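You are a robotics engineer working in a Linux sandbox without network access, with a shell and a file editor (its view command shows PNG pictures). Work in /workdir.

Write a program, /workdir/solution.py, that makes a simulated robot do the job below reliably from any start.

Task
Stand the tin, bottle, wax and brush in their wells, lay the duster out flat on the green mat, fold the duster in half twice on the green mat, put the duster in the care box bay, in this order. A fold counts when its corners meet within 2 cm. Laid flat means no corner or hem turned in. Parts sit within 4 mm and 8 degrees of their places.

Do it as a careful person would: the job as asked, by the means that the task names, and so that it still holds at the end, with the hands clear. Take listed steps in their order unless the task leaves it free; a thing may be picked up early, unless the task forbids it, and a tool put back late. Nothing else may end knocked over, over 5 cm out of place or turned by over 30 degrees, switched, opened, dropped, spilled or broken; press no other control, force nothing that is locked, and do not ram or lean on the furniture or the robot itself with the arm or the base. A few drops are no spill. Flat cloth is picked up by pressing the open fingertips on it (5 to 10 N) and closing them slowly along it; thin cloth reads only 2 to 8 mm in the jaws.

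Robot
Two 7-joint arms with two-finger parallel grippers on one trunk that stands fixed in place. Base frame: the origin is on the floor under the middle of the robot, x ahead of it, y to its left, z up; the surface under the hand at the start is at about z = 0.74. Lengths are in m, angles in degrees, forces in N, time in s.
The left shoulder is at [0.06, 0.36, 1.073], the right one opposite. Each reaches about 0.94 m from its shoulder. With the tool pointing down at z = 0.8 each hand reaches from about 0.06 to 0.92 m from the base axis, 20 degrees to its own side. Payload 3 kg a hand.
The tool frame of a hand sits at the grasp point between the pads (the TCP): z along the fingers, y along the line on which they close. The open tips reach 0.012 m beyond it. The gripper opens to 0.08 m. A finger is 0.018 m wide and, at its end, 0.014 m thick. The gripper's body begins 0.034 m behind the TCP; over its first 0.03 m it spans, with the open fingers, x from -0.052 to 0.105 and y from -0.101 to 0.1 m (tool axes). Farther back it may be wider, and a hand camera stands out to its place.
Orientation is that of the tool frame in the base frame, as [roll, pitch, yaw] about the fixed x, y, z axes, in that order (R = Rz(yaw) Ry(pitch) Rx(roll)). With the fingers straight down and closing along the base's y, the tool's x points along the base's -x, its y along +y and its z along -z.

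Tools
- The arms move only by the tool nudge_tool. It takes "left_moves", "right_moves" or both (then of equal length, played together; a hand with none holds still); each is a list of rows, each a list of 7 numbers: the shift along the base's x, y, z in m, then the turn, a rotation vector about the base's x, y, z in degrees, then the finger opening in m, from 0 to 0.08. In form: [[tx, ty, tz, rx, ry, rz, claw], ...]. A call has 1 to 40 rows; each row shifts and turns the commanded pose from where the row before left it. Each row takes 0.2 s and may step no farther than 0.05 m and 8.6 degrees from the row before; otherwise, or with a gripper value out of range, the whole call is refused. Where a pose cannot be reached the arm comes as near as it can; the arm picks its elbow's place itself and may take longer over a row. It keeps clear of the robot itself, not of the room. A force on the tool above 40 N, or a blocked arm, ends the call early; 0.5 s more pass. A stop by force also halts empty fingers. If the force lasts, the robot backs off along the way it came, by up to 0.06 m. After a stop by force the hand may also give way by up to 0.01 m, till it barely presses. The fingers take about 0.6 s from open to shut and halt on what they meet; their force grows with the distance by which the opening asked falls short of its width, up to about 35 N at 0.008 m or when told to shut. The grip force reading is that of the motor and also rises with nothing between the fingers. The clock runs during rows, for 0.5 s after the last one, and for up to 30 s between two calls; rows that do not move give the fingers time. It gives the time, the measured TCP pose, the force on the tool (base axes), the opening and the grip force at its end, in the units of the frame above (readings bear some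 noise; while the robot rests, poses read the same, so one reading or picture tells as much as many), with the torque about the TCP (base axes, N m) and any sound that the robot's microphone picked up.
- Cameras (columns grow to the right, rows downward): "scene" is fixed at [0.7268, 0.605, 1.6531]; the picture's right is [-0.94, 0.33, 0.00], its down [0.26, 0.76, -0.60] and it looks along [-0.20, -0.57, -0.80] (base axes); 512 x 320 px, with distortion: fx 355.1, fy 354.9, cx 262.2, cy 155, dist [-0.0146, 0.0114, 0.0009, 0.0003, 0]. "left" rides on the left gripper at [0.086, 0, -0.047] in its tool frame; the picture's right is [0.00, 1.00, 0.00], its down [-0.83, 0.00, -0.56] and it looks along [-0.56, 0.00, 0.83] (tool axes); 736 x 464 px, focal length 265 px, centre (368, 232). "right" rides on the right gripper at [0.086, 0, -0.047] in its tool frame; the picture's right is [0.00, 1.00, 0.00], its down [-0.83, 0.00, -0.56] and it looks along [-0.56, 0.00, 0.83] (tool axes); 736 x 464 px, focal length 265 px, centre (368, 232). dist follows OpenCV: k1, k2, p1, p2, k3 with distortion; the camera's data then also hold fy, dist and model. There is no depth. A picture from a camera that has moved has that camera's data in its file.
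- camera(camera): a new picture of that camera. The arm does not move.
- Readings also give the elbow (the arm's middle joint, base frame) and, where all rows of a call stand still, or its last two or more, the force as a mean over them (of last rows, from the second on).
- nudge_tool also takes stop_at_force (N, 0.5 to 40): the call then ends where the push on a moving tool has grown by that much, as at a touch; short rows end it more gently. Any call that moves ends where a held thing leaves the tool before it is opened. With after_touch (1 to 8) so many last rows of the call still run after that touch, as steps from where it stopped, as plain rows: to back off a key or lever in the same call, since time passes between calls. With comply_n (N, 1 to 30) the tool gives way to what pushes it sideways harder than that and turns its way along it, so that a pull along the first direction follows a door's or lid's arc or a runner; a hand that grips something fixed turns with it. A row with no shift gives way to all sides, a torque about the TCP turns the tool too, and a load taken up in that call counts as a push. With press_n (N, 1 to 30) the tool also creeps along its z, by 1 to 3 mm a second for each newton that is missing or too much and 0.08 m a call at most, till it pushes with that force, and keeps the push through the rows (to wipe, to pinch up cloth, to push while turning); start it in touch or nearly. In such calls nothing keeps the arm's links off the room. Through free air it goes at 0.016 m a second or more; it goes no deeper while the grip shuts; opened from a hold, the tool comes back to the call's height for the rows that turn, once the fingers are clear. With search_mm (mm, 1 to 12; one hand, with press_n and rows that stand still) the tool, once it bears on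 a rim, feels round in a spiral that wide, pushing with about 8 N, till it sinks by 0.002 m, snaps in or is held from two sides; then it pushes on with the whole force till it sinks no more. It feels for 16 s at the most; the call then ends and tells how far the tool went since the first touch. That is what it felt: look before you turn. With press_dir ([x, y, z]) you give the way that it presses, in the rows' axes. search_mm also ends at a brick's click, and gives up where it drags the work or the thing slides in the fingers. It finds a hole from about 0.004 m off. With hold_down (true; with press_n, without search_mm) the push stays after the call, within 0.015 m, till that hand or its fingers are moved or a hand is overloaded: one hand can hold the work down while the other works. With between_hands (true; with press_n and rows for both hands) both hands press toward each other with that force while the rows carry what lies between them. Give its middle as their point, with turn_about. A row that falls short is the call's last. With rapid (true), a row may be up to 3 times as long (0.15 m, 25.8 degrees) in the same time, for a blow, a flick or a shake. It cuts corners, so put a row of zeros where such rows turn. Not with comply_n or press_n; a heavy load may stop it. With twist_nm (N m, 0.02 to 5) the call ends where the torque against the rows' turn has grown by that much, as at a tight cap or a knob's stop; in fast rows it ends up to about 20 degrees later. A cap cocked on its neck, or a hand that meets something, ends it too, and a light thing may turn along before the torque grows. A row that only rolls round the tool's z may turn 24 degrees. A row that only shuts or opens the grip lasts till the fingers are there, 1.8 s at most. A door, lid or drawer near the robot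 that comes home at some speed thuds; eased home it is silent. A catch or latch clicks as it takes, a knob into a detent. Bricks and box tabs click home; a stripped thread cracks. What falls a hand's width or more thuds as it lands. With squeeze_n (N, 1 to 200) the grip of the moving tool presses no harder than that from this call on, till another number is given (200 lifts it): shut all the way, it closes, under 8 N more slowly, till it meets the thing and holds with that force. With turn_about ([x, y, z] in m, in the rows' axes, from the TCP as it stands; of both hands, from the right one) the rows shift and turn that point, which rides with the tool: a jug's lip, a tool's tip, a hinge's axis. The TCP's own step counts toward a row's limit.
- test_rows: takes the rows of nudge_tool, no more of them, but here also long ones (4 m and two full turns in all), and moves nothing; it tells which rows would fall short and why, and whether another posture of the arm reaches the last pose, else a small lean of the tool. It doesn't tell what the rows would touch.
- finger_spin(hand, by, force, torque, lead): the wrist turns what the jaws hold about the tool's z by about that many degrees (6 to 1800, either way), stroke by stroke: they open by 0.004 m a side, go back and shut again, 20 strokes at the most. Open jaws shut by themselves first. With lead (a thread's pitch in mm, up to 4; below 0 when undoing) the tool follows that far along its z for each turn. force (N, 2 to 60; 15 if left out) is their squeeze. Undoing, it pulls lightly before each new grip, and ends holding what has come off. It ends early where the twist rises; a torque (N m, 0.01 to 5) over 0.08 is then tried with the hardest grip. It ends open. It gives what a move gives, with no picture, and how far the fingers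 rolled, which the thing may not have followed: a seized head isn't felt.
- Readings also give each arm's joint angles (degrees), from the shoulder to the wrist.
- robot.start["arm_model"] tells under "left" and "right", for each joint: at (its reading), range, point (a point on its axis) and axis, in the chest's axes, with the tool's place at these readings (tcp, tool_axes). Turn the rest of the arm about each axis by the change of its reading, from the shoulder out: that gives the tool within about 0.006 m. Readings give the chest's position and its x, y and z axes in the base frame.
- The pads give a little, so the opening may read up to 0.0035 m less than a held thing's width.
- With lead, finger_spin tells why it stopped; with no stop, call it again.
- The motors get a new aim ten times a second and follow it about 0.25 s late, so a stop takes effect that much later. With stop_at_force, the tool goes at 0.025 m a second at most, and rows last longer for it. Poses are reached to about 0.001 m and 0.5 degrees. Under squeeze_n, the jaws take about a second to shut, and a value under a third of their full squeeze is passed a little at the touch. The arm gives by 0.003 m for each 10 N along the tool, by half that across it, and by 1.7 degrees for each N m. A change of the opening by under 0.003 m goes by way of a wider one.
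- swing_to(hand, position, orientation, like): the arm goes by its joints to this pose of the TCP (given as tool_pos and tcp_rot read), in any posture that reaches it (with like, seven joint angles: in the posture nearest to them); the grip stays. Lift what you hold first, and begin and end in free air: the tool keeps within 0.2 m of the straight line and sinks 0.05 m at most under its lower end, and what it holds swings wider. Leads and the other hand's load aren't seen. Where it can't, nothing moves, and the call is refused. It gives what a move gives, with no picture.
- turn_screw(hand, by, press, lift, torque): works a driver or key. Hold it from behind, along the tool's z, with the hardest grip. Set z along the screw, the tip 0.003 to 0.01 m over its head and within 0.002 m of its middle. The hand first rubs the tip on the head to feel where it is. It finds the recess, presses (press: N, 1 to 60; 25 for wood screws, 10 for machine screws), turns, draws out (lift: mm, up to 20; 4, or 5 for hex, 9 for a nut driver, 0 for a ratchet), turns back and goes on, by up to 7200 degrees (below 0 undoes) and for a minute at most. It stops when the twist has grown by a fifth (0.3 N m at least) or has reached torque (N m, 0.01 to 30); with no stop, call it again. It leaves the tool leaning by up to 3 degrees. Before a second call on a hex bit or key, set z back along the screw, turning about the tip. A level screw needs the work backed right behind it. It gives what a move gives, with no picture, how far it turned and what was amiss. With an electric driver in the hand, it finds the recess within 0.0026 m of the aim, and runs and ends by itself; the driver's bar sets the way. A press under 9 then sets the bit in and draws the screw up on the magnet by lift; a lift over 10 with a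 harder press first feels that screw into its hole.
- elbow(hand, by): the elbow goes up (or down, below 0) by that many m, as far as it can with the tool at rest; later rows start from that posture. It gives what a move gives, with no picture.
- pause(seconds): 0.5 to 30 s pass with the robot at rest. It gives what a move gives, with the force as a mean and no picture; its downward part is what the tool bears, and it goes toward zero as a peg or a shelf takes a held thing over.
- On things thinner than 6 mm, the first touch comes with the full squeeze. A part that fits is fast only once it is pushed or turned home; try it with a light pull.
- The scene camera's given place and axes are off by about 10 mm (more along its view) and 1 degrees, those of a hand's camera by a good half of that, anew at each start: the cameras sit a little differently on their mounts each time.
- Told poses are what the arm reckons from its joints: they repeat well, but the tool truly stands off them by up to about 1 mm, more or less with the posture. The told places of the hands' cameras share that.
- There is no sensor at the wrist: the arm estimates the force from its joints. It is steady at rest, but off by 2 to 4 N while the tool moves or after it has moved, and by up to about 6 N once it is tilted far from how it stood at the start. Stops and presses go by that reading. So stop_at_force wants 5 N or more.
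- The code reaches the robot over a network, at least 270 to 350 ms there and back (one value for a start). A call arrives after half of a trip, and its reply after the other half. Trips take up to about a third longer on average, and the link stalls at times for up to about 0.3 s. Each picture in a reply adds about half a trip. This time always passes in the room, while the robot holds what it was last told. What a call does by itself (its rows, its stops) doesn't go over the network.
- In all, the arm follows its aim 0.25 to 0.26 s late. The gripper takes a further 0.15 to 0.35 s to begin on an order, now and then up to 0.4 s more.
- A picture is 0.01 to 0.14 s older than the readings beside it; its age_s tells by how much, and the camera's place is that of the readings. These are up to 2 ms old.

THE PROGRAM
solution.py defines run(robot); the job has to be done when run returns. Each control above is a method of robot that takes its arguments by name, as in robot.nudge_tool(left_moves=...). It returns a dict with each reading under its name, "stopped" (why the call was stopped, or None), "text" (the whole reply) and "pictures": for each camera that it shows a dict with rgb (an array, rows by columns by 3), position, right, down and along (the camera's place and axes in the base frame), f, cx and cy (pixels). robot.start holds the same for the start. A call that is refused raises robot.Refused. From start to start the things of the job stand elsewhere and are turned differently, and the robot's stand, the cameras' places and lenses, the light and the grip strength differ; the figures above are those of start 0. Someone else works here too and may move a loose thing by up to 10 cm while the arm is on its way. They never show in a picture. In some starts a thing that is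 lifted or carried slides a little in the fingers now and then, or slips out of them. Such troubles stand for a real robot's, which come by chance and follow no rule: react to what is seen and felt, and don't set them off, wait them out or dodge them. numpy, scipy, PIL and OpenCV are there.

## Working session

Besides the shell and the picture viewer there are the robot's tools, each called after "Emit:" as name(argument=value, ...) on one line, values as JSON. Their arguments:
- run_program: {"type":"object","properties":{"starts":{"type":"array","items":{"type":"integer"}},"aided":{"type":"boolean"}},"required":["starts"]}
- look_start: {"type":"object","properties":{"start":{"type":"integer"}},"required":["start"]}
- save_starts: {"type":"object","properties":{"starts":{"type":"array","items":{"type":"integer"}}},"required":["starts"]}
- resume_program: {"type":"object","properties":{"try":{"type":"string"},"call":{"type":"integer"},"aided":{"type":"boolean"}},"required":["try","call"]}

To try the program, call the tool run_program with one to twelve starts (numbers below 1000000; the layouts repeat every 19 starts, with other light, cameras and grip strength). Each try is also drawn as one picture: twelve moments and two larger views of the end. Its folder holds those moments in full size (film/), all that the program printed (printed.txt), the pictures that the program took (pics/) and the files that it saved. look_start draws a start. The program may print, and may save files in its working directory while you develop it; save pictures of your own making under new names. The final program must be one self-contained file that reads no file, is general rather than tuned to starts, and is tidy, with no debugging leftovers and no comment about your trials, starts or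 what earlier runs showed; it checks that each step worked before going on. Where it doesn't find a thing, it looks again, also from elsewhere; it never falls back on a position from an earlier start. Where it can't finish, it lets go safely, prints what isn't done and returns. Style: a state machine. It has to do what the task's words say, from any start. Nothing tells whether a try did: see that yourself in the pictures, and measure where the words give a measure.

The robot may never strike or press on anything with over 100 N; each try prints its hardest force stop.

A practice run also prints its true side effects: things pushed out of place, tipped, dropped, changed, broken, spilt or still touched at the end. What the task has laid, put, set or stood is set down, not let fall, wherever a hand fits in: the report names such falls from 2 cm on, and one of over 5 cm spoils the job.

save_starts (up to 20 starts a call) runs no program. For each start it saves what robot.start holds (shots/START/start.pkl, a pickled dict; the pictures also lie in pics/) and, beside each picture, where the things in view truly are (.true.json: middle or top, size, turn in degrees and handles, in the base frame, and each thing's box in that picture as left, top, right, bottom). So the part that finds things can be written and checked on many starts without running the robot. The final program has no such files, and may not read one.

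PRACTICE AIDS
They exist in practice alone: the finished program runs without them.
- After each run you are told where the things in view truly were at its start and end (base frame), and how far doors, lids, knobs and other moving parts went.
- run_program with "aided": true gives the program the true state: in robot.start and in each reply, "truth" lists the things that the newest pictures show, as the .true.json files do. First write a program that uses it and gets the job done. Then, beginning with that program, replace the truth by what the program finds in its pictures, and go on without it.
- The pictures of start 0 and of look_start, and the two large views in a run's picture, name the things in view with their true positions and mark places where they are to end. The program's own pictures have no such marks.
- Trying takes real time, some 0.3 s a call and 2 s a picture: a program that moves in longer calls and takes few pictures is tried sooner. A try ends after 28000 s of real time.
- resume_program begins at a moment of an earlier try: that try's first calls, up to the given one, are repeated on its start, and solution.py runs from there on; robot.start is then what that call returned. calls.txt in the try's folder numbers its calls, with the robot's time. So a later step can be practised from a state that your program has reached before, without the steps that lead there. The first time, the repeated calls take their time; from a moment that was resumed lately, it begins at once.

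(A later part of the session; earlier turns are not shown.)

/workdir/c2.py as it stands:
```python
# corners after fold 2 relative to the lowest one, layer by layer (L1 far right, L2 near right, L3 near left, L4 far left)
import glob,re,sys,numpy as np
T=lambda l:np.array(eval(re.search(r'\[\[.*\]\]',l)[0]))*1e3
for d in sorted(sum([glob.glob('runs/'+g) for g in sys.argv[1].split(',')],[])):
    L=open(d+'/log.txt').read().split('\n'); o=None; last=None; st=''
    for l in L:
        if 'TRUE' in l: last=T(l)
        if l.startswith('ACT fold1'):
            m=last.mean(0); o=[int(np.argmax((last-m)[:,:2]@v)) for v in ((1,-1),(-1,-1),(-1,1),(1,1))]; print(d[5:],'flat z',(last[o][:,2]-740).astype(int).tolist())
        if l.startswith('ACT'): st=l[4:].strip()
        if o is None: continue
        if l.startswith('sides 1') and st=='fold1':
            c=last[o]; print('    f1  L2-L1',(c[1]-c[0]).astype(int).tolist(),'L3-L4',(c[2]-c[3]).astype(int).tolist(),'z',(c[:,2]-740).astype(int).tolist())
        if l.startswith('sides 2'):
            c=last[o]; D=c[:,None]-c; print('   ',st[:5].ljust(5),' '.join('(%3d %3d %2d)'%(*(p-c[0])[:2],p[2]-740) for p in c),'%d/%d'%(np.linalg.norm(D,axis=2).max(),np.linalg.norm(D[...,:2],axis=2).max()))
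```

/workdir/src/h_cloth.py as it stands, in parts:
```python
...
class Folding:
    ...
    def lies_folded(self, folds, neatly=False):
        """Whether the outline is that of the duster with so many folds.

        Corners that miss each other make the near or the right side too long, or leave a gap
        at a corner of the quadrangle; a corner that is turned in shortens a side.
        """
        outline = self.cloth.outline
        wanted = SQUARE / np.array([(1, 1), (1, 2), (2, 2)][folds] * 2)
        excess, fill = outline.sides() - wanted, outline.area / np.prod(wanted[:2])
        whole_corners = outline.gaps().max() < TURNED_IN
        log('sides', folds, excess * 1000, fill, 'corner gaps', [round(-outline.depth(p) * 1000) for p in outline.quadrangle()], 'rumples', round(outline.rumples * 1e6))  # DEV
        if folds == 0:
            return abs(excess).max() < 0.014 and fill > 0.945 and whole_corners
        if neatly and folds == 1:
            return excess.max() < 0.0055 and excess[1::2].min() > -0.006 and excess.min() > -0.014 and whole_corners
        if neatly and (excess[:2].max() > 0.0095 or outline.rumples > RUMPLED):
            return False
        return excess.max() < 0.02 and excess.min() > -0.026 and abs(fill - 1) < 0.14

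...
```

Emit:
run_program(starts=[102,122,123,125,127,129,131,43,105,109,113,96], aided=true)

```text
start 102: the program ran to its end; ended at 1233 s after 405 calls; force stops 0; side effects: none; picture: runs/056_start102/film.png
truly, at the start (base frame, m): dubbin tin middle [0.538, 0.155, 0.754], turned -83.0 degrees; oil bottle middle [0.626, 0.274, 0.779], turned -161.0 degrees; wax block middle [0.545, 0.092, 0.757], turned -13.0 degrees; horsehair brush middle [0.506, 0.238, 0.757], turned 115.0 degrees; duster middle [0.71, -0.205, 0.761], its own corners [[0.635, -0.095, 0.744], [0.692, -0.232, 0.741], [0.85, -0.225, 0.741], [0.631, -0.231, 0.754]], 22% lying open; green mat top [0.678, -0.23, 0.74], turned -90.0 degrees; care box bay top [0.691, 0.095, 0.746], turned -90.0 degrees; wooden care box middle [0.728, 0.095, 0.753], turned -90.0 degrees; order box lid flap middle [0.698, 0.438, 0.741], turned to 0.0 degrees (shut 90.0, open 0.0)
truly, at the end (base frame, m): dubbin tin middle [0.829, 0.176, 0.76], turned -67.0 degrees; oil bottle middle [0.827, 0.112, 0.785], turned -156.0 degrees; wax block middle [0.827, 0.061, 0.763], turned -90.0 degrees; horsehair brush middle [0.829, 0.008, 0.763], turned 90.0 degrees; duster middle [0.689, 0.09, 0.752], its own corners [[0.618, 0.032, 0.759], [0.627, 0.011, 0.752], [0.628, 0.008, 0.755], [0.618, 0.025, 0.752]], 25% lying open; green mat top [0.678, -0.23, 0.74], turned -90.0 degrees; care box bay top [0.691, 0.095, 0.746], turned -90.0 degrees; order box right lid wing middle [0.589, 0.538, 0.741], turned to 0.0 degrees (shut 90.0, open 0.0); order box right back ear middle [0.58, 0.65, 0.741], turned to 0.0 degrees (shut 90.0, open 0.0); order box right side middle [0.58, 0.761, 0.741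], turned to 0.0 degrees (shut 90.0, open 0.0); order box lid middle [0.698, 0.541, 0.741], turned to 0.0 degrees (shut 90.0, open 0.0); order box back wall middle [0.698, 0.649, 0.741], turned to -0.0 degrees (shut 90.0, open 0.0); order box lid flap middle [0.698, 0.438, 0.741], turned to 0.0 degrees (shut 90.0, open 0.0); order box right front ear middle [0.58, 0.873, 0.741], turned to -0.0 degrees (shut 90.0, open 0.0); order box middle [0.698, 0.761, 0.741], turned 180.0 degrees
truly, parts that move: order box lid flap turns from 90 (shut) to 0 (open) degrees: 0 at the start, 0 to 0 on the way, 0 at the end; order box right back ear turns from 90 (shut) to 0 (open) degrees: 0 at the start, 0 to 0 on the way, 0 at the end; order box right lid wing turns from 90 (shut) to 0 (open) degrees: 0 at the start, 0 to 0 on the way, 0 at the end; order box right side turns from 90 (shut) to 0 (open) degrees: 0 at the start, 0 to 0 on the way, 0 at the end; order box lid turns from 90 (shut) to 0 (open) degrees: 0 at the start, 0 to 0 on the way, 0 at the end; order box back wall turns from 90 (shut) to 0 (open) degrees: -0 at the start, -0 to -0 on the way, -0 at the end; order box right front ear turns from 90 (shut) to 0 (open) degrees: -0 at the start, -0 to -0 on the way, -0 at the end; order box left lid wing turns from 90 (shut) to 0 (open) degrees: 0 at the start, 0 to 0 on the way, 0 at the end
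Setback: the fingers did not take up the cloth
Setback: the fingers did not take up the cloth
The job is done.

start 122: the program ran to its end; ended at 1094 s after 363 calls; force stops 0; side effects: none; picture: runs/056_start122/film.png
truly, at the start (base frame, m): dubbin tin middle [0.371, 0.16, 0.754], turned -75.0 degrees; oil bottle middle [0.418, 0.233, 0.779], turned -56.0 degrees; wax block middle [0.428, 0.323, 0.757], turned 18.0 degrees; horsehair brush middle [0.427, 0.025, 0.757], turned 47.0 degrees; duster middle [0.543, -0.191, 0.764], its own corners [[0.525, -0.079, 0.741], [0.509, -0.202, 0.741], [0.632, -0.244, 0.743], [0.49, -0.17, 0.755]], 17% lying open; green mat top [0.578, -0.18, 0.74], turned -90.0 degrees; care box bay top [0.591, 0.145, 0.746], turned -90.0 degrees; wooden care box middle [0.628, 0.145, 0.753], turned -90.0 degrees; pocket panel middle [0.668, -0.495, 0.759], turned -90.0 degrees
truly, at the end (base frame, m): dubbin tin middle [0.728, 0.227, 0.76], turned -67.0 degrees; oil bottle middle [0.73, 0.163, 0.785], turned -56.0 degrees; wax block middle [0.729, 0.113, 0.763], turned 90.0 degrees; horsehair brush middle [0.728, 0.059, 0.763], turned 90.0 degrees; duster middle [0.549, -0.123, 0.742], its own corners [[0.695, 0.021, 0.752], [0.684, -0.273, 0.757], [0.4, -0.266, 0.749], [0.425, 0.013, 0.741]], 98% lying open; green mat top [0.578, -0.18, 0.74], turned -90.0 degrees; care box bay top [0.592, 0.145, 0.746], turned -90.0 degrees
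truly, parts that move: order box right lid wing turns from 90 (shut) to 0 (open) degrees: 0 at the start, 0 to 0 on the way, 0 at the end; order box right back ear turns from 90 (shut) to 0 (open) degrees: 0 at the start, 0 to 0 on the way, 0 at the end; order box lid turns from 90 (shut) to 0 (open) degrees: 0 at the start, 0 to 0 on the way, 0 at the end; order box lid flap turns from 90 (shut) to 0 (open) degrees: 0 at the start, 0 to 0 on the way, 0 at the end; order box back wall turns from 90 (shut) to 0 (open) degrees: -0 at the start, -0 to -0 on the way, -0 at the end; order box left lid wing turns from 90 (shut) to 0 (open) degrees: 0 at the start, 0 to 0 on the way, 0 at the end; order box left back ear turns from 90 (shut) to 0 (open) degrees: 0 at the start, 0 to 0 on the way, 0 at the end; order box right side turns from 90 (shut) to 0 (open) degrees: 0 at the start, 0 to 0 on the way, 0 at the end

start 123: the program ran to its end; ended at 570 s after 194 calls; force stops 0; side effects: none; picture: runs/056_start123/film.png
truly, at the start (base frame, m): dubbin tin middle [0.49, 0.147, 0.754], turned -65.0 degrees; oil bottle middle [0.472, 0.238, 0.779], turned -149.0 degrees; wax block middle [0.578, 0.203, 0.757], turned 14.0 degrees; horsehair brush middle [0.536, -0.051, 0.757], turned -78.0 degrees; duster middle [0.676, -0.336, 0.756], its own corners [[0.683, -0.201, 0.745], [0.684, -0.308, 0.741], [0.772, -0.44, 0.741], [0.565, -0.34, 0.741]], 33% lying open; green mat top [0.678, -0.28, 0.74], turned -90.0 degrees; care box bay top [0.691, 0.045, 0.746], turned -90.0 degrees; pocket panel middle [0.768, -0.595, 0.759], turned -90.0 degrees; wooden care box middle [0.728, 0.045, 0.753], turned -90.0 degrees; order box lid flap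 middle [0.698, 0.387, 0.741], turned to 0.0 degrees (shut 90.0, open 0.0)
truly, at the end (base frame, m): dubbin tin middle [0.828, 0.125, 0.76], turned -81.0 degrees; oil bottle middle [0.829, 0.061, 0.785], turned -145.0 degrees; wax block middle [0.828, 0.013, 0.763], turned -90.0 degrees; horsehair brush middle [0.83, -0.038, 0.763], turned -90.0 degrees; duster middle [0.701, 0.027, 0.752], its own corners [[0.65, -0.063, 0.747], [0.65, -0.06, 0.749], [0.655, -0.058, 0.755], [0.655, -0.045, 0.767]], 26% lying open; green mat top [0.678, -0.28, 0.74], turned -90.0 degrees; care box bay top [0.691, 0.045, 0.746], turned -90.0 degrees; order box right back ear middle [0.58, 0.6, 0.741], turned to 0.0 degrees (shut 90.0, open 0.0); order box right lid wing middle [0.589, 0.488, 0.741], turned to 0.0 degrees (shut 90.0, open 0.0); order box right side middle [0.58, 0.711, 0.741], turned to 0.0 degrees (shut 90.0, open 0.0); order box back wall middle [0.698, 0.599, 0.741], turned to -0.0 degrees (shut 90.0, open 0.0); order box right front ear middle [0.58, 0.823, 0.741], turned to -0.0 degrees (shut 90.0, open 0.0); order box lid middle [0.698, 0.491, 0.741], turned to 0.0 degrees (shut 90.0, open 0.0); order box middle [0.698, 0.711, 0.741], turned 180.0 degrees
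truly, parts that move: order box lid flap turns from 90 (shut) to 0 (open) degrees: 0 at the start, 0 to 0 on the way, 0 at the end; order box right back ear turns from 90 (shut) to 0 (open) degrees: 0 at the start, 0 to 0 on the way, 0 at the end; order box right lid wing turns from 90 (shut) to 0 (open) degrees: 0 at the start, 0 to 0 on the way, 0 at the end; order box right side turns from 90 (shut) to 0 (open) degrees: 0 at the start, 0 to 0 on the way, 0 at the end; order box back wall turns from 90 (shut) to 0 (open) degrees: -0 at the start, -0 to -0 on the way, -0 at the end; order box right front ear turns from 90 (shut) to 0 (open) degrees: -0 at the start, -0 to -0 on the way, -0 at the end; order box lid turns from 90 (shut) to 0 (open) degrees: 0 at the start, 0 to 0 on the way, 0 at the end; order box left lid wing turns from 90 (shut) to 0 (open) degrees: 0 at the start, 0 to 0 on the way, 0 at the end
Setback: stopped in row 18 (left hand): the held thing left the tool; the commanded pose is now the measured one
Setback: the bottle is not in sight
The job is done.

start 125: the program ran to its end; ended at 641 s after 223 calls; force stops 0; side effects: none; picture: runs/056_start125/film.png
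truly, at the start (base frame, m): dubbin tin middle [0.524, 0.153, 0.754], turned 169.0 degrees; oil bottle middle [0.675, 0.319, 0.779], turned 73.0 degrees; wax block middle [0.489, 0.268, 0.757], turned 35.0 degrees; horsehair brush middle [0.498, 0.059, 0.757], turned -84.0 degrees; duster middle [0.719, -0.186, 0.758], its own corners [[0.664, -0.093, 0.741], [0.699, -0.185, 0.741], [0.818, -0.222, 0.745], [0.643, -0.239, 0.741]], 24% lying open; green mat top [0.678, -0.18, 0.74], turned -90.0 degrees; care box bay top [0.691, 0.145, 0.746], turned -90.0 degrees; order box lid flap middle [0.698, 0.487, 0.741], turned to 0.0 degrees (shut 90.0, open 0.0); wooden care box middle [0.728, 0.145, 0.753], turned -90.0 degrees; order box right lid wing middle [0.589, 0.588, 0.741], turned to 0.0 degrees (shut 90.0, open 0.0); order box lid middle [0.698, 0.591, 0.741], turned to 0.0 degrees (shut 90.0, open 0.0); order box left lid wing middle [0.807, 0.587, 0.741], turned to 0.0 degrees (shut 90.0, open 0.0); order box right back ear middle [0.58, 0.7, 0.741], turned to 0.0 degrees (shut 90.0, open 0.0)
truly, at the end (base frame, m): dubbin tin middle [0.829, 0.225, 0.76], turned 171.0 degrees; oil bottle middle [0.826, 0.161, 0.785], turned 80.0 degrees; wax block middle [0.828, 0.111, 0.763], turned -90.0 degrees; horsehair brush middle [0.827, 0.058, 0.763], turned -90.0 degrees; duster middle [0.68, 0.142, 0.752], its own corners [[0.614, 0.07, 0.749], [0.609, 0.07, 0.751], [0.61, 0.073, 0.759], [0.611, 0.073, 0.747]], 24% lying open; green mat top [0.678, -0.18, 0.74], turned -90.0 degrees; care box bay top [0.69, 0.145, 0.746], turned -90.0 degrees; order box right lid wing middle [0.589, 0.588, 0.741], turned to 0.0 degrees (shut 90.0, open 0.0); order box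 right back ear middle [0.58, 0.7, 0.741], turned to 0.0 degrees (shut 90.0, open 0.0); order box right side middle [0.58, 0.811, 0.741], turned to 0.0 degrees (shut 90.0, open 0.0); order box lid middle [0.698, 0.591, 0.741], turned to 0.0 degrees (shut 90.0, open 0.0); order box lid flap middle [0.698, 0.487, 0.741], turned to 0.0 degrees (shut 90.0, open 0.0); order box back wall middle [0.698, 0.699, 0.741], turned to -0.0 degrees (shut 90.0, open 0.0)
truly, parts that move: order box lid flap turns from 90 (shut) to 0 (open) degrees: 0 at the start, 0 to 0 on the way, 0 at the end; order box right lid wing turns from 90 (shut) to 0 (open) degrees: 0 at the start, 0 to 0 on the way, 0 at the end; order box lid turns from 90 (shut) to 0 (open) degrees: 0 at the start, 0 to 0 on the way, 0 at the end; order box left lid wing turns from 90 (shut) to 0 (open) degrees: 0 at the start, 0 to 0 on the way, 0 at the end; order box right back ear turns from 90 (shut) to 0 (open) degrees: 0 at the start, 0 to 0 on the way, 0 at the end; order box right side turns from 90 (shut) to 0 (open) degrees: 0 at the start, 0 to 0 on the way, 0 at the end; order box back wall turns from 90 (shut) to 0 (open) degrees: -0 at the start, -0 to -0 on the way, -0 at the end; order box left back ear turns from 90 (shut) to 0 (open) degrees: 0 at the start, 0 to 0 on the way, 0 at the end
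Setback: the fingers did not take up the cloth
The job is done.

start 127: the program ran to its end; ended at 518 s after 185 calls; force stops 0; side effects: none; picture: runs/056_start127/film.png
truly, at the start (base frame, m): dubbin tin middle [0.427, 0.103, 0.754], turned -108.0 degrees; oil bottle middle [0.375, 0.197, 0.779], turned -99.0 degrees; wax block middle [0.405, 0.034, 0.757], turned 57.0 degrees; horsehair brush middle [0.498, -0.052, 0.757], turned 58.0 degrees; duster middle [0.571, -0.16, 0.762], its own corners [[0.487, -0.091, 0.742], [0.57, -0.141, 0.741], [0.708, -0.174, 0.741], [0.502, -0.177, 0.754]], 19% lying open; green mat top [0.578, -0.18, 0.74], turned -90.0 degrees; care box bay top [0.591, 0.145, 0.746], turned -90.0 degrees; wooden care box middle [0.628, 0.145, 0.753], turned -90.0 degrees; pocket panel middle [0.668, -0.495, 0.759], turned -90.0 degrees; order box lid flap middle [0.598, 0.487, 0.741], turned to 0.0 degrees (shut 90.0, open 0.0); flap panel middle [0.758, -0.495, 0.759], turned -90.0 degrees
truly, at the end (base frame, m): dubbin tin middle [0.729, 0.226, 0.76], turned -104.0 degrees; oil bottle middle [0.728, 0.162, 0.785], turned -105.0 degrees; wax block middle [0.73, 0.111, 0.763], turned 90.0 degrees; horsehair brush middle [0.731, 0.061, 0.763], turned 90.0 degrees; duster middle [0.584, 0.141, 0.751], its own corners [[0.512, 0.078, 0.761], [0.509, 0.074, 0.747], [0.513, 0.071, 0.749], [0.511, 0.074, 0.757]], 25% lying open; green mat top [0.578, -0.18, 0.74], turned -90.0 degrees; care box bay top [0.592, 0.144, 0.746], turned -90.0 degrees; order box right lid wing middle [0.489, 0.588, 0.741], turned to 0.0 degrees (shut 90.0, open 0.0); order box right back ear middle [0.48, 0.7, 0.741],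 turned to 0.0 degrees (shut 90.0, open 0.0); order box lid middle [0.598, 0.591, 0.741], turned to 0.0 degrees (shut 90.0, open 0.0); order box lid flap middle [0.598, 0.487, 0.741], turned to 0.0 degrees (shut 90.0, open 0.0); order box back wall middle [0.598, 0.699, 0.741], turned to -0.0 degrees (shut 90.0, open 0.0); order box right side middle [0.48, 0.811, 0.741], turned to 0.0 degrees (shut 90.0, open 0.0); pocket panel middle [0.668, -0.495, 0.759], turned -90.0 degrees; order box middle [0.598, 0.811, 0.741], turned 180.0 degrees; order box left lid wing middle [0.707, 0.588, 0.741], turned to 0.0 degrees (shut 90.0, open 0.0)
truly, parts that move: order box lid flap turns from 90 (shut) to 0 (open) degrees: 0 at the start, 0 to 0 on the way, 0 at the end; order box right lid wing turns from 90 (shut) to 0 (open) degrees: 0 at the start, 0 to 0 on the way, 0 at the end; order box right back ear turns from 90 (shut) to 0 (open) degrees: 0 at the start, 0 to 0 on the way, 0 at the end; order box lid turns from 90 (shut) to 0 (open) degrees: 0 at the start, 0 to 0 on the way, 0 at the end; order box back wall turns from 90 (shut) to 0 (open) degrees: -0 at the start, -0 to -0 on the way, -0 at the end; order box right side turns from 90 (shut) to 0 (open) degrees: 0 at the start, 0 to 0 on the way, 0 at the end; order box left lid wing turns from 90 (shut) to 0 (open) degrees: 0 at the start, 0 to 0 on the way, 0 at the end; order box left back ear turns from 90 (shut) to 0 (open) degrees: 0 at the start, 0 to 0 on the way, 0 at the end
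The job is done.

start 129: the program ran to its end; ended at 973 s after 345 calls; force stops 0; side effects: none; picture: runs/056_start129/film.png
truly, at the start (base frame, m): dubbin tin middle [0.496, 0.192, 0.754], turned 23.0 degrees; oil bottle middle [0.675, 0.307, 0.779], turned -80.0 degrees; wax block middle [0.533, 0.022, 0.757], turned -173.0 degrees; horsehair brush middle [0.49, 0.097, 0.757], turned 180.0 degrees; duster middle [0.653, -0.2, 0.759], its own corners [[0.592, -0.102, 0.741], [0.637, -0.202, 0.741], [0.78, -0.248, 0.754], [0.589, -0.199, 0.741]], 25% lying open; green mat top [0.678, -0.18, 0.74], turned -90.0 degrees; care box bay top [0.691, 0.145, 0.746], turned -90.0 degrees; wooden care box middle [0.728, 0.145, 0.753], turned -90.0 degrees; pocket panel middle [0.768, -0.495, 0.759], turned -90.0 degrees; order box lid flap middle [0.698, 0.487, 0.741], turned to 0.0 degrees (shut 90.0, open 0.0); flap panel middle [0.858, -0.495, 0.759], turned -90.0 degrees
truly, at the end (base frame, m): dubbin tin middle [0.828, 0.226, 0.76], turned 16.0 degrees; oil bottle middle [0.827, 0.162, 0.785], turned 130.0 degrees; wax block middle [0.829, 0.111, 0.763], turned 90.0 degrees; horsehair brush middle [0.829, 0.06, 0.763], turned 90.0 degrees; duster middle [0.574, -0.156, 0.744], its own corners [[0.512, -0.016, 0.741], [0.508, -0.299, 0.744], [0.505, -0.296, 0.749], [0.504, -0.021, 0.756]], 50% lying open; green mat top [0.678, -0.18, 0.74], turned -90.0 degrees; care box bay top [0.691, 0.146, 0.746], turned -90.0 degrees; order box right lid wing middle [0.589, 0.588, 0.741], turned to 0.0 degrees (shut 90.0, open 0.0); order box right back ear middle [0.58, 0.7, 0.741], turned to 0.0 degrees (shut 90.0, open 0.0); order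 box right side middle [0.58, 0.811, 0.741], turned to 0.0 degrees (shut 90.0, open 0.0); order box lid middle [0.698, 0.591, 0.741], turned to 0.0 degrees (shut 90.0, open 0.0); order box lid flap middle [0.698, 0.487, 0.741], turned to 0.0 degrees (shut 90.0, open 0.0); order box back wall middle [0.698, 0.699, 0.741], turned to -0.0 degrees (shut 90.0, open 0.0)
truly, parts that move: order box lid flap turns from 90 (shut) to 0 (open) degrees: 0 at the start, 0 to 0 on the way, 0 at the end; order box right lid wing turns from 90 (shut) to 0 (open) degrees: 0 at the start, 0 to 0 on the way, 0 at the end; order box right back ear turns from 90 (shut) to 0 (open) degrees: 0 at the start, 0 to 0 on the way, 0 at the end; order box right side turns from 90 (shut) to 0 (open) degrees: 0 at the start, 0 to 0 on the way, 0 at the end; order box lid turns from 90 (shut) to 0 (open) degrees: 0 at the start, 0 to 0 on the way, 0 at the end; order box back wall turns from 90 (shut) to 0 (open) degrees: -0 at the start, -0 to -0 on the way, -0 at the end; order box left lid wing turns from 90 (shut) to 0 (open) degrees: 0 at the start, 0 to 0 on the way, 0 at the end; order box left back ear turns from 90 (shut) to 0 (open) degrees: 0 at the start, 0 to 0 on the way, 0 at the end
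Setback: stopped in row 8 (left hand): the held thing left the tool; the commanded pose is now the measured one
Setback: the bottle is not where it was
Setback: stopped in row 11 (left hand): the held thing left the tool; the commanded pose is now the measured one
Setback: the fingers did not take up the cloth
Setback: the fingers did not take up the cloth
Setback: the fingers did not take up the cloth
Setback: the fingers did not take up the cloth

start 131: the program ran to its end; ended at 806 s after 274 calls; force stops 0; side effects: none; picture: runs/056_start131/film.png
truly, at the start (base frame, m): dubbin tin middle [0.528, 0.32, 0.754], turned 103.0 degrees; oil bottle middle [0.616, 0.354, 0.779], turned 83.0 degrees; wax block middle [0.529, 0.246, 0.757], turned 122.0 degrees; horsehair brush middle [0.485, 0.165, 0.757], turned -151.0 degrees; duster middle [0.687, -0.172, 0.762], its own corners [[0.655, -0.062, 0.746], [0.669, -0.183, 0.741], [0.787, -0.202, 0.747], [0.617, -0.143, 0.741]], 19% lying open; green mat top [0.678, -0.13, 0.74], turned -90.0 degrees; care box bay top [0.691, 0.195, 0.746], turned -90.0 degrees; wooden care box middle [0.728, 0.195, 0.753], turned -90.0 degrees
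truly, at the end (base frame, m): dubbin tin middle [0.827, 0.275, 0.76], turned 96.0 degrees; oil bottle middle [0.83, 0.212, 0.785], turned 89.0 degrees; wax block middle [0.83, 0.161, 0.763], turned 90.0 degrees; horsehair brush middle [0.828, 0.112, 0.763], turned -90.0 degrees; duster middle [0.682, 0.192, 0.752], its own corners [[0.622, 0.114, 0.756], [0.61, 0.121, 0.747], [0.61, 0.128, 0.757], [0.61, 0.123, 0.756]], 26% lying open; green mat top [0.678, -0.13, 0.74], turned -90.0 degrees; care box bay top [0.691, 0.195, 0.746], turned -90.0 degrees; order box right lid wing middle [0.589, 0.638, 0.741], turned to 0.0 degrees (shut 90.0, open 0.0); order box right back ear middle [0.58, 0.75, 0.741], turned to 0.0 degrees (shut 90.0, open 0.0); order box lid flap middle [0.698, 0.538, 0.741], turned to 0.0 degrees (shut 90.0, open 0.0); order box lid middle [0.698, 0.641, 0.741], turned to 0.0 degrees (shut 90.0, open 0.0); order box right side middle [0.58, 0.861, 0.741], turned to 0.0 degrees (shut 90.0, open 0.0); order box back wall middle [0.698, 0.749, 0.741], turned to -0.0 degrees (shut 90.0, open 0.0)
truly, parts that move: order box right lid wing turns from 90 (shut) to 0 (open) degrees: 0 at the start, 0 to 0 on the way, 0 at the end; order box right back ear turns from 90 (shut) to 0 (open) degrees: 0 at the start, 0 to 0 on the way, 0 at the end; order box lid flap turns from 90 (shut) to 0 (open) degrees: 0 at the start, 0 to 0 on the way, 0 at the end; order box lid turns from 90 (shut) to 0 (open) degrees: 0 at the start, 0 to 0 on the way, 0 at the end; order box right side turns from 90 (shut) to 0 (open) degrees: 0 at the start, 0 to 0 on the way, 0 at the end; order box back wall turns from 90 (shut) to 0 (open) degrees: -0 at the start, -0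 to -0 on the way, -0 at the end; order box left lid wing turns from 90 (shut) to 0 (open) degrees: 0 at the start, 0 to 0 on the way, 0 at the end; order box left back ear turns from 90 (shut) to 0 (open) degrees: 0 at the start, 0 to 0 on the way, 0 at the end
The job is done.

start 43: the program ran to its end; ended at 644 s after 237 calls; force stops 0; side effects: none; picture: runs/056_start43/film.png
truly, at the start (base frame, m): dubbin tin middle [0.53, 0.37, 0.754], turned -20.0 degrees; oil bottle middle [0.655, 0.374, 0.779], turned 52.0 degrees; wax block middle [0.611, -0.05, 0.757], turned -94.0 degrees; horsehair brush middle [0.499, 0.119, 0.757], turned 158.0 degrees; duster middle [0.729, -0.168, 0.761], its own corners [[0.71, -0.056, 0.744], [0.734, -0.153, 0.741], [0.825, -0.261, 0.741], [0.676, -0.123, 0.77]], 19% lying open; green mat top [0.678, -0.13, 0.74], turned -90.0 degrees; care box bay top [0.691, 0.195, 0.746], turned -90.0 degrees; wooden care box middle [0.728, 0.195, 0.753], turned -90.0 degrees; pocket panel middle [0.768, -0.445, 0.759], turned -90.0 degrees; flap panel middle [0.858, -0.445, 0.759], turned -90.0 degrees
truly, at the end (base frame, m): dubbin tin middle [0.829, 0.275, 0.76], turned -33.0 degrees; oil bottle middle [0.828, 0.212, 0.785], turned 45.0 degrees; wax block middle [0.829, 0.162, 0.763], turned -91.0 degrees; horsehair brush middle [0.828, 0.111, 0.763], turned 91.0 degrees; duster middle [0.684, 0.187, 0.752], its own corners [[0.62, 0.112, 0.758], [0.617, 0.122, 0.758], [0.613, 0.116, 0.747], [0.613, 0.121, 0.748]], 25% lying open; green mat top [0.678, -0.13, 0.74], turned -90.0 degrees; care box bay top [0.691, 0.195, 0.746], turned -90.0 degrees; order box right lid wing middle [0.589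, 0.638, 0.741], turned to 0.0 degrees (shut 90.0, open 0.0); order box right back ear middle [0.58, 0.75, 0.741], turned to 0.0 degrees (shut 90.0, open 0.0); order box lid flap middle [0.698, 0.537, 0.741], turned to 0.0 degrees (shut 90.0, open 0.0); order box lid middle [0.698, 0.641, 0.741], turned to 0.0 degrees (shut 90.0, open 0.0); order box right side middle [0.58, 0.861, 0.741], turned to 0.0 degrees (shut 90.0, open 0.0); order box back wall middle [0.698, 0.749, 0.741], turned to -0.0 degrees (shut 90.0, open 0.0)
truly, parts that move: order box right lid wing turns from 90 (shut) to 0 (open) degrees: 0 at the start, 0 to 0 on the way, 0 at the end; order box right back ear turns from 90 (shut) to 0 (open) degrees: 0 at the start, 0 to 0 on the way, 0 at the end; order box lid flap turns from 90 (shut) to 0 (open) degrees: 0 at the start, 0 to 0 on the way, 0 at the end; order box lid turns from 90 (shut) to 0 (open) degrees: 0 at the start, 0 to 0 on the way, 0 at the end; order box back wall turns from 90 (shut) to 0 (open) degrees: -0 at the start, -0 to -0 on the way, -0 at the end; order box left lid wing turns from 90 (shut) to 0 (open) degrees: 0 at the start, 0 to 0 on the way, 0 at the end; order box left back ear turns from 90 (shut) to 0 (open) degrees: 0 at the start, 0 to 0 on the way, 0 at the end; order box right side turns from 90 (shut) to 0 (open) degrees: 0 at the start, 0 to 0 on the way, 0 at the end
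Setback: stopped in row 15 (left hand): the held thing left the tool; the commanded pose is now the measured one
Setback: the tin is not in sight
Setback: the wax is not in sight
The job is done.

start 105: the program ran to its end; ended at 1116 s after 408 calls; force stops 0; side effects: none; picture: runs/056_start105/film.png
truly, at the start (base frame, m): dubbin tin middle [0.609, 0.21, 0.754], turned 82.0 degrees; oil bottle middle [0.536, 0.047, 0.779], turned -109.0 degrees; wax block middle [0.552, -0.011, 0.757], turned 105.0 degrees; horsehair brush middle [0.666, -0.189, 0.757], turned 180.0 degrees; duster middle [0.721, -0.299, 0.761], its own corners [[0.653, -0.223, 0.744], [0.713, -0.289, 0.741], [0.836, -0.356, 0.746], [0.659, -0.288, 0.741]], 24% lying open; green mat top [0.728, -0.28, 0.74], turned -90.0 degrees; care box bay top [0.741, 0.045, 0.746], turned -90.0 degrees; wooden care box middle [0.778, 0.045, 0.753], turned -90.0 degrees; order box lid flap middle [0.748, 0.387, 0.741], turned to 0.0 degrees (shut 90.0, open 0.0); order box right lid wing middle [0.639, 0.488, 0.741], turned to 0.0 degrees (shut 90.0, open 0.0)
truly, at the end (base frame, m): dubbin tin middle [0.878, 0.126, 0.76], turned 91.0 degrees; oil bottle middle [0.878, 0.063, 0.785], turned -122.0 degrees; wax block middle [0.877, 0.012, 0.768], turned 90.0 degrees; horsehair brush middle [0.879, -0.039, 0.763], turned -90.0 degrees; duster middle [0.703, -0.26, 0.742], its own corners [[0.848, -0.119, 0.756], [0.837, -0.412, 0.758], [0.551, -0.399, 0.747], [0.564, -0.106, 0.741]], 100% lying open; green mat top [0.728, -0.28, 0.74], turned -90.0 degrees; care box bay top [0.741, 0.045, 0.746], turned -90.0 degrees; order box right back ear middle [0.63, 0.6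, 0.741], turned to 0.0 degrees (shut 90.0, open 0.0); order box right lid wing middle [0.639, 0.488, 0.741], turned to 0.0 degrees (shut 90.0, open 0.0); order box right side middle [0.63, 0.711, 0.741], turned to 0.0 degrees (shut 90.0, open 0.0); order box right front ear middle [0.63, 0.823, 0.741], turned to -0.0 degrees (shut 90.0, open 0.0); order box back wall middle [0.748, 0.599, 0.741], turned to -0.0 degrees (shut 90.0, open 0.0)
truly, parts that move: order box lid flap turns from 90 (shut) to 0 (open) degrees: 0 at the start, 0 to 0 on the way, 0 at the end; order box right lid wing turns from 90 (shut) to 0 (open) degrees: 0 at the start, 0 to 0 on the way, 0 at the end; order box right back ear turns from 90 (shut) to 0 (open) degrees: 0 at the start, 0 to 0 on the way, 0 at the end; order box right side turns from 90 (shut) to 0 (open) degrees: 0 at the start, 0 to 0 on the way, 0 at the end; order box right front ear turns from 90 (shut) to 0 (open) degrees: -0 at the start, -0 to -0 on the way, -0 at the end; order box back wall turns from 90 (shut) to 0 (open) degrees: -0 at the start, -0 to -0 on the way, -0 at the end; order box lid turns from 90 (shut) to 0 (open) degrees: 0 at the start, 0 to 0 on the way, 0 at the end; order box left lid wing turns from 90 (shut) to 0 (open) degrees: 0 at the start, 0 to 0 on the way, 0 at the end
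Setback: stopped in row 7 (left hand): the held thing left the tool; the commanded pose is now the measured one

start 109: the program ran to its end; ended at 963 s after 319 calls; force stops 0; side effects: none; picture: runs/056_start109/film.png
truly, at the start (base frame, m): dubbin tin middle [0.573, 0.184, 0.754], turned -171.0 degrees; oil bottle middle [0.716, 0.011, 0.779], turned -123.0 degrees; wax block middle [0.608, -0.015, 0.757], turned 136.0 degrees; horsehair brush middle [0.562, 0.104, 0.757], turned 153.0 degrees; duster middle [0.757, -0.147, 0.765], its own corners [[0.695, -0.063, 0.741], [0.755, -0.146, 0.741], [0.881, -0.18, 0.748], [0.701, -0.137, 0.741]], 18% lying open; green mat top [0.728, -0.13, 0.74], turned -90.0 degrees; care box bay top [0.741, 0.195, 0.746], turned -90.0 degrees; wooden care box middle [0.778, 0.195, 0.753], turned -90.0 degrees; order box lid flap middle [0.748, 0.537, 0.741], turned to 0.0 degrees (shut 90.0, open 0.0)
truly, at the end (base frame, m): dubbin tin middle [0.877, 0.276, 0.76], turned 175.0 degrees; oil bottle middle [0.879, 0.213, 0.785], turned -126.0 degrees; wax block middle [0.879, 0.161, 0.763], turned 90.0 degrees; horsehair brush middle [0.878, 0.109, 0.763], turned 90.0 degrees; duster middle [0.624, -0.111, 0.744], its own corners [[0.564, 0.026, 0.748], [0.553, 0.005, 0.765], [0.557, -0.257, 0.746], [0.557, -0.25, 0.744]], 49% lying open; green mat top [0.728, -0.13, 0.74], turned -90.0 degrees; care box bay top [0.741, 0.195, 0.746], turned -90.0 degrees; order box right lid wing middle [0.639, 0.638, 0.741], turned to 0.0 degrees (shut 90.0, open 0.0); order box right back ear middle [0.63, 0.75, 0.741], turned to 0.0 degrees (shut 90.0, open 0.0); order box lid flap middle [0.748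, 0.537, 0.741], turned to 0.0 degrees (shut 90.0, open 0.0)
truly, parts that move: order box lid flap turns from 90 (shut) to 0 (open) degrees: 0 at the start, 0 to 0 on the way, 0 at the end; order box right lid wing turns from 90 (shut) to 0 (open) degrees: 0 at the start, 0 to 0 on the way, 0 at the end; order box right back ear turns from 90 (shut) to 0 (open) degrees: 0 at the start, 0 to 0 on the way, 0 at the end; order box left lid wing turns from 90 (shut) to 0 (open) degrees: 0 at the start, 0 to 0 on the way, 0 at the end; order box lid turns from 90 (shut) to 0 (open) degrees: 0 at the start, 0 to 0 on the way, 0 at the end
Setback: the fingers did not take up the cloth
Setback: the fingers did not take up the cloth

start 113: the program ran to its end; ended at 698 s after 239 calls; force stops 0; side effects: none; picture: runs/056_start113/film.png
truly, at the start (base frame, m): dubbin tin middle [0.381, 0.186, 0.754], turned -91.0 degrees; oil bottle middle [0.344, 0.274, 0.779], turned 67.0 degrees; wax block middle [0.43, -0.072, 0.757], turned 48.0 degrees; horsehair brush middle [0.374, 0.097, 0.757], turned 97.0 degrees; duster middle [0.551, -0.223, 0.758], its own corners [[0.548, -0.11, 0.741], [0.565, -0.207, 0.741], [0.641, -0.331, 0.741], [0.472, -0.206, 0.741]], 27% lying open; green mat top [0.528, -0.18, 0.74], turned -90.0 degrees; care box bay top [0.541, 0.145, 0.746], turned -90.0 degrees; wooden care box middle [0.578, 0.145, 0.753], turned -90.0 degrees; order box lid flap middle [0.548, 0.487, 0.741], turned to 0.0 degrees (shut 90.0, open 0.0); order box left lid wing middle [0.657, 0.588, 0.741], turned to 0.0 degrees (shut 90.0, open 0.0); pocket panel middle [0.618, -0.495, 0.759], turned -90.0 degrees; order box lid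 middle [0.548, 0.591, 0.741], turned to 0.0 degrees (shut 90.0, open 0.0); flap panel middle [0.708, -0.495, 0.759], turned -90.0 degrees; order box right lid wing middle [0.439, 0.588, 0.741], turned to 0.0 degrees (shut 90.0, open 0.0); ring tab middle [0.813, -0.417, 0.759], turned -90.0 degrees
truly, at the end (base frame, m): dubbin tin middle [0.678, 0.224, 0.76], turned -109.0 degrees; oil bottle middle [0.677, 0.163, 0.785], turned 61.0 degrees; wax block middle [0.678, 0.112, 0.763], turned 90.0 degrees; horsehair brush middle [0.677, 0.06, 0.763], turned 90.0 degrees; duster middle [0.53, 0.14, 0.751], its own corners [[0.461, 0.071, 0.758], [0.46, 0.069, 0.75], [0.464, 0.064, 0.748], [0.463, 0.066, 0.747]], 25% lying open; green mat top [0.528, -0.18, 0.74], turned -90.0 degrees; care box bay top [0.541, 0.145, 0.746], turned -90.0 degrees; order box right lid wing middle [0.439, 0.588, 0.741], turned to 0.0 degrees (shut 90.0, open 0.0); order box right back ear middle [0.43, 0.7, 0.741], turned to 0.0 degrees (shut 90.0, open 0.0); order box lid middle [0.548, 0.591, 0.741], turned to 0.0 degrees (shut 90.0, open 0.0); order box lid flap middle [0.548, 0.487, 0.741], turned to 0.0 degrees (shut 90.0, open 0.0); order box back wall middle [0.548, 0.699, 0.741], turned to -0.0 degrees (shut 90.0, open 0.0); pocket panel middle [0.618, -0.495, 0.759], turned -90.0 degrees; order box right side middle [0.43, 0.811, 0.741], turned to 0.0 degrees (shut 90.0, open 0.0); order box left lid wing middle [0.657, 0.588, 0.741], turned to 0.0 degrees (shut 90.0, open 0.0); order box middle [0.548, 0.811, 0.741], turned 180.0 degrees
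truly, parts that move: order box lid flap turns from 90 (shut) to 0 (open) degrees: 0 at the start, 0 to 0 on the way, 0 at the end; order box left lid wing turns from 90 (shut) to 0 (open) degrees: 0 at the start, 0 to 0 on the way, 0 at the end; order box lid turns from 90 (shut) to 0 (open) degrees: 0 at the start, 0 to 0 on the way, 0 at the end; order box right lid wing turns from 90 (shut) to 0 (open) degrees: 0 at the start, 0 to 0 on the way, 0 at the end; order box right back ear turns from 90 (shut) to 0 (open) degrees: 0 at the start, 0 to 0 on the way, 0 at the end; order box back wall turns from 90 (shut) to 0 (open) degrees: -0 at the start, -0 to -0 on the way, -0 at the end; order box right side turns from 90 (shut) to 0 (open) degrees: 0 at the start, 0 to 0 on the way, 0 at the end; order box left back ear turns from 90 (shut) to 0 (open) degrees: 0 at the start, 0 to 0 on the way, 0 at the end
Setback: the wax is not in sight
The job is done.

start 96: the program ran to its end; ended at 1034 s after 378 calls; force stops 0; side effects: none; picture: runs/056_start96/film.png
truly, at the start (base frame, m): dubbin tin middle [0.475, 0.015, 0.754], turned 110.0 degrees; oil bottle middle [0.415, 0.154, 0.779], turned 110.0 degrees; wax block middle [0.477, 0.118, 0.757], turned 51.0 degrees; horsehair brush middle [0.538, 0.363, 0.757], turned -93.0 degrees; duster middle [0.644, -0.105, 0.757], its own corners [[0.561, -0.01, 0.742], [0.638, -0.084, 0.741], [0.776, -0.12, 0.741], [0.579, -0.137, 0.741]], 28% lying open; green mat top [0.628, -0.13, 0.74], turned -90.0 degrees; care box bay top [0.641, 0.195, 0.746], turned -90.0 degrees; wooden care box middle [0.678, 0.195, 0.753], turned -90.0 degrees; pocket panel middle [0.718, -0.445,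 0.759], turned -90.0 degrees; flap panel middle [0.808, -0.445, 0.759], turned -90.0 degrees; panel rest middle [0.823, -0.445, 0.748], turned -90.0 degrees; ring tab middle [0.913, -0.367, 0.759], turned -90.0 degrees
truly, at the end (base frame, m): dubbin tin middle [0.781, 0.279, 0.76], turned 118.0 degrees; oil bottle middle [0.781, 0.214, 0.785], turned 109.0 degrees; wax block middle [0.78, 0.165, 0.763], turned 91.0 degrees; horsehair brush middle [0.781, 0.113, 0.763], turned -92.0 degrees; duster middle [0.704, -0.095, 0.751], its own corners [[0.743, -0.283, 0.749], [0.608, -0.041, 0.741], [0.683, 0.061, 0.741], [0.592, -0.075, 0.741]], 38% lying open; green mat top [0.628, -0.13, 0.74], turned -90.0 degrees; care box bay top [0.644, 0.197, 0.746], turned -90.0 degrees
truly, parts that move: order box right lid wing turns from 90 (shut) to 0 (open) degrees: 0 at the start, 0 to 0 on the way, 0 at the end; order box lid flap turns from 90 (shut) to 0 (open) degrees: 0 at the start, 0 to 0 on the way, 0 at the end; order box lid turns from 90 (shut) to 0 (open) degrees: 0 at the start, 0 to 0 on the way, 0 at the end; order box back wall turns from 90 (shut) to 0 (open) degrees: -0 at the start, -0 to -0 on the way, -0 at the end; order box left lid wing turns from 90 (shut) to 0 (open) degrees: 0 at the start, 0 to 0 on the way, 0 at the end; order box right back ear turns from 90 (shut) to 0 (open) degrees: 0 at the start, 0 to 0 on the way, 0 at the end; order box right side turns from 90 (shut) to 0 (open) degrees: 0 at the start, 0 to 0 on the way, 0 at the end
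Setback: stopped in row 9 (left hand): the held thing left the tool; the commanded pose is now the measured one
Setback: the hand met something over the brush
Setback: the brush is not where it was
Setback: the hand met something over the brush
Setback: the fingers did not take up the cloth
Setback: the fingers did not take up the cloth
Setback: the brush is not where it was
Setback: the fingers did not take up the cloth
Setback: the fingers did not take up the cloth
```

```bash
cd /workdir && python3 c2.py '056_*' | grep -v smoot | cut -c1-110; for d in runs/056_*; do echo -n "${d:9}: "; grep -E '^ACT|^SETB' $d/log.txt | sed -E 's/^ACT (turn out|[a-z0-9]+).*/\1/; s/^SETBACK.*/X/' | tr '\n' ' '; echo; done
```

```text
056_start102 flat z [14, 12, 4, 10]
    f1  L2-L1 [-11, 13, 12] L3-L4 [1, 7, 5] z [1, 13, 6, 1]
056_start102 flat z [15, 14, 6, 9]
    f1  L2-L1 [-11, 21, 13] L3-L4 [-1, 12, 5] z [1, 14, 6, 1]
056_start102 flat z [1, 1, 5, 10]
    f1  L2-L1 [-2, -5, 5] L3-L4 [-3, -7, 5] z [9, 14, 10, 5]
    fold2 (  0   0  8) (  0  -5 12) (-10  11  6) ( -5  14 12) 19/19
    stow  (  0   0 12) (  1  -3 15) ( -9  14 12) ( -9  21 19) 26/26
056_start109 flat z [1, 1, 12, 11]
    f1  L2-L1 [0, -7, 1] L3-L4 [-2, -10, 18] z [5, 6, 19, 1]
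056_start113 flat z [14, 6, 12, 17]
    f1  L2-L1 [-1, -2, 4] L3-L4 [-1, -9, 13] z [1, 5, 14, 1]
    fold2 (  0   0  1) ( -1  -3  2) ( -3  -2  4) ( -3  10 23) 24/13
    stow  (  0   0  7) (  1  -2  8) ( -3   3 10) ( -2   5 18) 12/7
056_start123 flat z [6, 1, 5, 13]
    f1  L2-L1 [-2, 8, 0] L3-L4 [1, 3, 5] z [1, 1, 6, 1]
    fold2 (  0   0  1) ( -2   7  2) ( -4  -2  6) ( 11  28 26) 39/33
    stow  (  0   0  7) (  0   3  9) (  5   5 15) (  5  18 27) 27/18
056_start125 flat z [9, 3, 2, 16]
    f1  L2-L1 [2, -5, 3] L3-L4 [-3, -7, 4] z [2, 5, 5, 1]
    fold2 (  0   0  1) (  2  -5  3) ( -1  -7  5) (  2   2 20) 19/9
    stow  (  0   0  7) (  3  -3  9) ( -2  -3 11) ( -1   0 19) 12/5
056_start127 flat z [15, 1, 1, 1]
    f1  L2-L1 [-1, -5, 5] L3-L4 [3, -5, 2] z [1, 6, 3, 1]
    fold2 (  0   0  1) (  0  -5  2) ( -2  -3 18) (  0   9 23) 25/14
    stow  (  0   0  7) (  4  -3  9) (  2   0 17) (  3   4 21) 14/7
056_start129 flat z [1, 1, 5, 15]
    f1  L2-L1 [-3, 4, 5] L3-L4 [-3, -3, 7] z [4, 9, 8, 1]
056_start131 flat z [7, 1, 6, 4]
    f1  L2-L1 [-1, 3, 1] L3-L4 [1, 3, 5] z [1, 2, 8, 3]
    fold2 (  0   0  1) ( -2   2  3) ( -2   2 18) ( -5  18 25) 30/18
056_start131 flat z [1, 18, 1, 1]
    f1  L2-L1 [13, 5, 19] L3-L4 [-2, -5, -1] z [3, 22, 4, 5]
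    fold2 (  0   0  1) ( 11  -9  3) (  0  -8  8) (  4   5 20) 23/15
    stow  (  0   0  7) ( 12  -7 16) (  0   2 16) (  0   7 17) 18/18
056_start43 flat z [1, 1, 6, 3]
    f1  L2-L1 [-4, 11, 0] L3-L4 [1, 6, 2] z [1, 1, 6, 4]
    fold2 (  0   0  1) ( -5   8  1) (  2  -2 16) (  9  29 33) 44/31
    stow  (  0   0  7) (  0   5  8) (  7  -4 18) (  4   6 18) 15/11
056_start96 flat z [7, 1, 1, 3]
    f1  L2-L1 [-3, -2, 1] L3-L4 [-3, -6, -3] z [1, 2, 4, 7]
start102: tip X tip tip stretch stretch stretch hem stretch stretch stretch fold1 hem hem slide fold1 hem hem tip X tip hem stretch fold1 fold2 smooth stow 
start105: X tip tip stretch stretch stretch hem stretch slide hem slide hem slide hem slide hem slide hem slide hem slide hem slide hem slide 
start109: tip tip tip hem tip tip tip tip stretch slide stretch turn out stretch hem stretch fold1 fold2 X fold2 X 
start113: X tip hem hem hem hem hem fold1 fold2 smooth stow 
start122: tip hem tip hem turn out turn out hem turn out turn out hem turn out turn out hem turn out turn out hem turn out turn out hem turn out turn out hem turn out slide turn out hem turn out turn out 
start123: X X drag tip hem stretch slide fold1 fold2 smooth stow 
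start125: tip hem X tip hem tip slide fold1 fold2 smooth stow 
start127: tip hem tip fold1 fold2 smooth stow 
start129: X X X tip X tip tip tip X hem tip tip tip hem hem stretch fold1 fold2 X fold2 X 
start131: tip tip hem fold1 fold2 smooth unfold tip hem fold1 fold2 smooth stow 
start43: X X X tip tip hem fold1 fold2 smooth stow 
start96: X X X X tip hem tip hem hem fold1 fold2 X fold2 X X hem tip X tip tip X tip 
```

```bash
cd /workdir && for d in runs/056_*; do awk -v n="${d:9}" '/^sides 0/{s=$0} /^skew/{k=$2} /^ACT (turn out|stretch)/{a=$2; b=s; bk=k; f=1; next} f&&/^skew/{print n, a, b, "sk", bk, " -> ", s, "sk", k; f=0}' $d/log.txt; done | sed -E 's/sides 0 //g; s/(\.[0-9]{2})[0-9]+/\1/g; s/\.[0-9]+(,|\])/\1/g; s/corner gaps //g; s/rumples [0-9]+//g; s/, /,/g; s/(sk -?[0-9]+)\.[0-9]+/\1/g' | cut -c1-140
```

```text
start102 stretch [-5,-2,-23,-27] 0.90 [4,6,5,-3]  sk 10  ->  [-1,-4,-16,-12] 0.94 [5,4,5,0]  sk 3
start102 stretch [-1,-4,-16,-12] 0.94 [5,4,5,0]  sk 3  ->  [-5,-7,-8,-12] 0.94 [5,5,8,1]  sk 11
start102 stretch [-5,-7,-8,-12] 0.94 [5,5,8,1]  sk 11  ->  [-6,-16,-15,-4] 0.92 [6,1,3,-1]  sk -15
start102 stretch [-5,-4,-12,-4] 0.95 [0,4,1,1]  sk 4  ->  [-7,-2,-2,-4] 0.96 [-1,4,1,2]  sk 5
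start102 stretch [-7,-2,-2,-4] 0.96 [-1,4,1,2]  sk 5  ->  [-5,-11,-7,-4] 0.95 [0,3,0,1]  sk -10
start102 stretch [-5,-11,-7,-4] 0.95 [0,3,0,1]  sk -10  ->  [-8,-8,-4,-9] 0.94 [-2,4,-1,0]  sk 12
start102 stretch [-10,-2,-7,-8] 0.94 [2,3,7,2]  sk 13  ->  [-4,-2,-2,-2] 0.98 [3,2,8,2]  sk 2
start105 stretch [-5,-3,-5,-2] 0.96 [5,4,0,5]  sk -7  ->  [-2,-4,-8,-2] 0.96 [4,7,0,5]  sk 5
start105 stretch [-2,-4,-8,-2] 0.96 [4,7,0,5]  sk 5  ->  [-7,-4,-5,-8] 0.95 [3,3,3,3]  sk -11
start105 stretch [-7,-4,-5,-8] 0.95 [3,3,3,3]  sk -11  ->  [-7,-6,-10,-9] 0.94 [2,7,0,7]  sk 13
start105 stretch [-2,-1,-13,-0] 0.97 [3,5,1,3]  sk 1  ->  [-1,-3,-3,-1] 0.98 [2,4,3,2]  sk 2
start109 stretch [-9,-23,-12,-8] 0.91 [1,3,2,11]  sk -6  ->  [-2,-13,-10,-5] 0.94 [2,9,1,10]  sk -1
start109 stretch [-9,-5,-11,-11] 0.94 [-1,5,-2,6]  sk -15  ->  [-7,-5,-2,-8] 0.95 [-2,7,-3,13]  sk 8
start109 turn [-7,-5,-2,-8] 0.95 [-2,7,-3,13]  sk 8  ->  [-5,-8,-2,-8] 0.95 [-1,8,-1,8]  sk 11
start109 stretch [-5,-8,-2,-8] 0.95 [-1,8,-1,8]  sk 11  ->  [-10,-16,-7,-11] 0.92 [0,1,-2,3]  sk -26
start109 stretch [-2,-1,-15,-12] 0.94 [1,3,5,-3]  sk 11  ->  [-0,-0,-6,-7] 0.97 [2,2,6,-3]  sk 2
start122 turn [-9,-4,-17,-5] 0.92 [4,4,5,30]  sk -26  ->  [-0,-2,-12,-6] 0.95 [4,5,5,25]  sk -17
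start122 turn [-0,-2,-12,-6] 0.95 [4,5,5,25]  sk -17  ->  [-9,-2,-27,-7] 0.92 [3,6,4,13]  sk -16
start122 turn [-13,1,-5,-6] 0.95 [22,5,2,6]  sk 14  ->  [-10,-0,-1,-8] 0.96 [22,5,2,5]  sk 11
start122 turn [-10,-0,-1,-8] 0.96 [22,5,2,5]  sk 11  ->  [-12,0,-21,-9] 0.92 [22,4,5,-2]  sk -2
start122 turn [-9,-6,-13,-4] 0.93 [8,31,7,22]  sk -21  ->  [-6,-7,-9,-10] 0.93 [6,29,6,23]  sk -19
start122 turn [-6,-7,-9,-10] 0.93 [6,29,6,23]  sk -19  ->  [-3,-11,-38,-5] 0.89 [6,31,17,25]  sk -0
start122 turn [-13,3,-2,-11] 0.95 [24,3,5,2]  sk 5  ->  [-6,-1,-1,-12] 0.96 [26,2,3,0]  sk 2
start122 turn [-6,-1,-1,-12] 0.96 [26,2,3,0]  sk 2  ->  [-15,0,-28,-12] 0.90 [19,2,6,-5]  sk -6
start122 turn [-0,0,-15,-10] 0.95 [5,6,1,20]  sk -9  ->  [-2,-2,-8,-6] 0.96 [3,5,0,16]  sk -3
start122 turn [-2,-2,-8,-6] 0.96 [3,5,0,16]  sk -3  ->  [-3,-1,-6,-5] 0.97 [2,5,-1,14]  sk -1
start122 turn [-12,-0,0,-6] 0.96 [21,3,2,1]  sk 8  ->  [-9,-4,-0,-7] 0.96 [22,1,3,-1]  sk 4
start122 turn [-9,-4,-0,-7] 0.96 [22,1,3,-1]  sk 4  ->  [-14,-2,-23,-8] 0.92 [18,1,5,-4]  sk -5
start122 turn [-0,-2,-15,-9] 0.95 [5,5,0,20]  sk -11  ->  [-3,-3,-5,-5] 0.96 [2,4,-2,11]  sk 0
start122 turn [-2,-1,-8,-7] 0.96 [3,5,-1,14]  sk -2  ->  [-2,-1,-5,-4] 0.97 [3,4,-2,14]  sk -0
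start122 turn [-5,-2,-1,-1] 0.98 [15,1,2,0]  sk 0  ->  [-3,-6,-2,-3] 0.97 [13,-1,2,-1]  sk -2
start122 turn [-3,-6,-2,-3] 0.97 [13,-1,2,-1]  sk -2  ->  [-3,-6,-3,-2] 0.97 [13,-1,3,-2]  sk -3
start123 stretch [-6,-2,-6,-2] 0.97 [1,3,3,-1]  sk -10  ->  [-1,-1,-1,-0] 0.99 [1,4,2,0]  sk -2
start129 stretch [-8,-6,-7,-3] 0.95 [1,5,6,2]  sk 6  ->  [-7,-4,-3,-2] 0.96 [1,4,5,2]  sk -1
```

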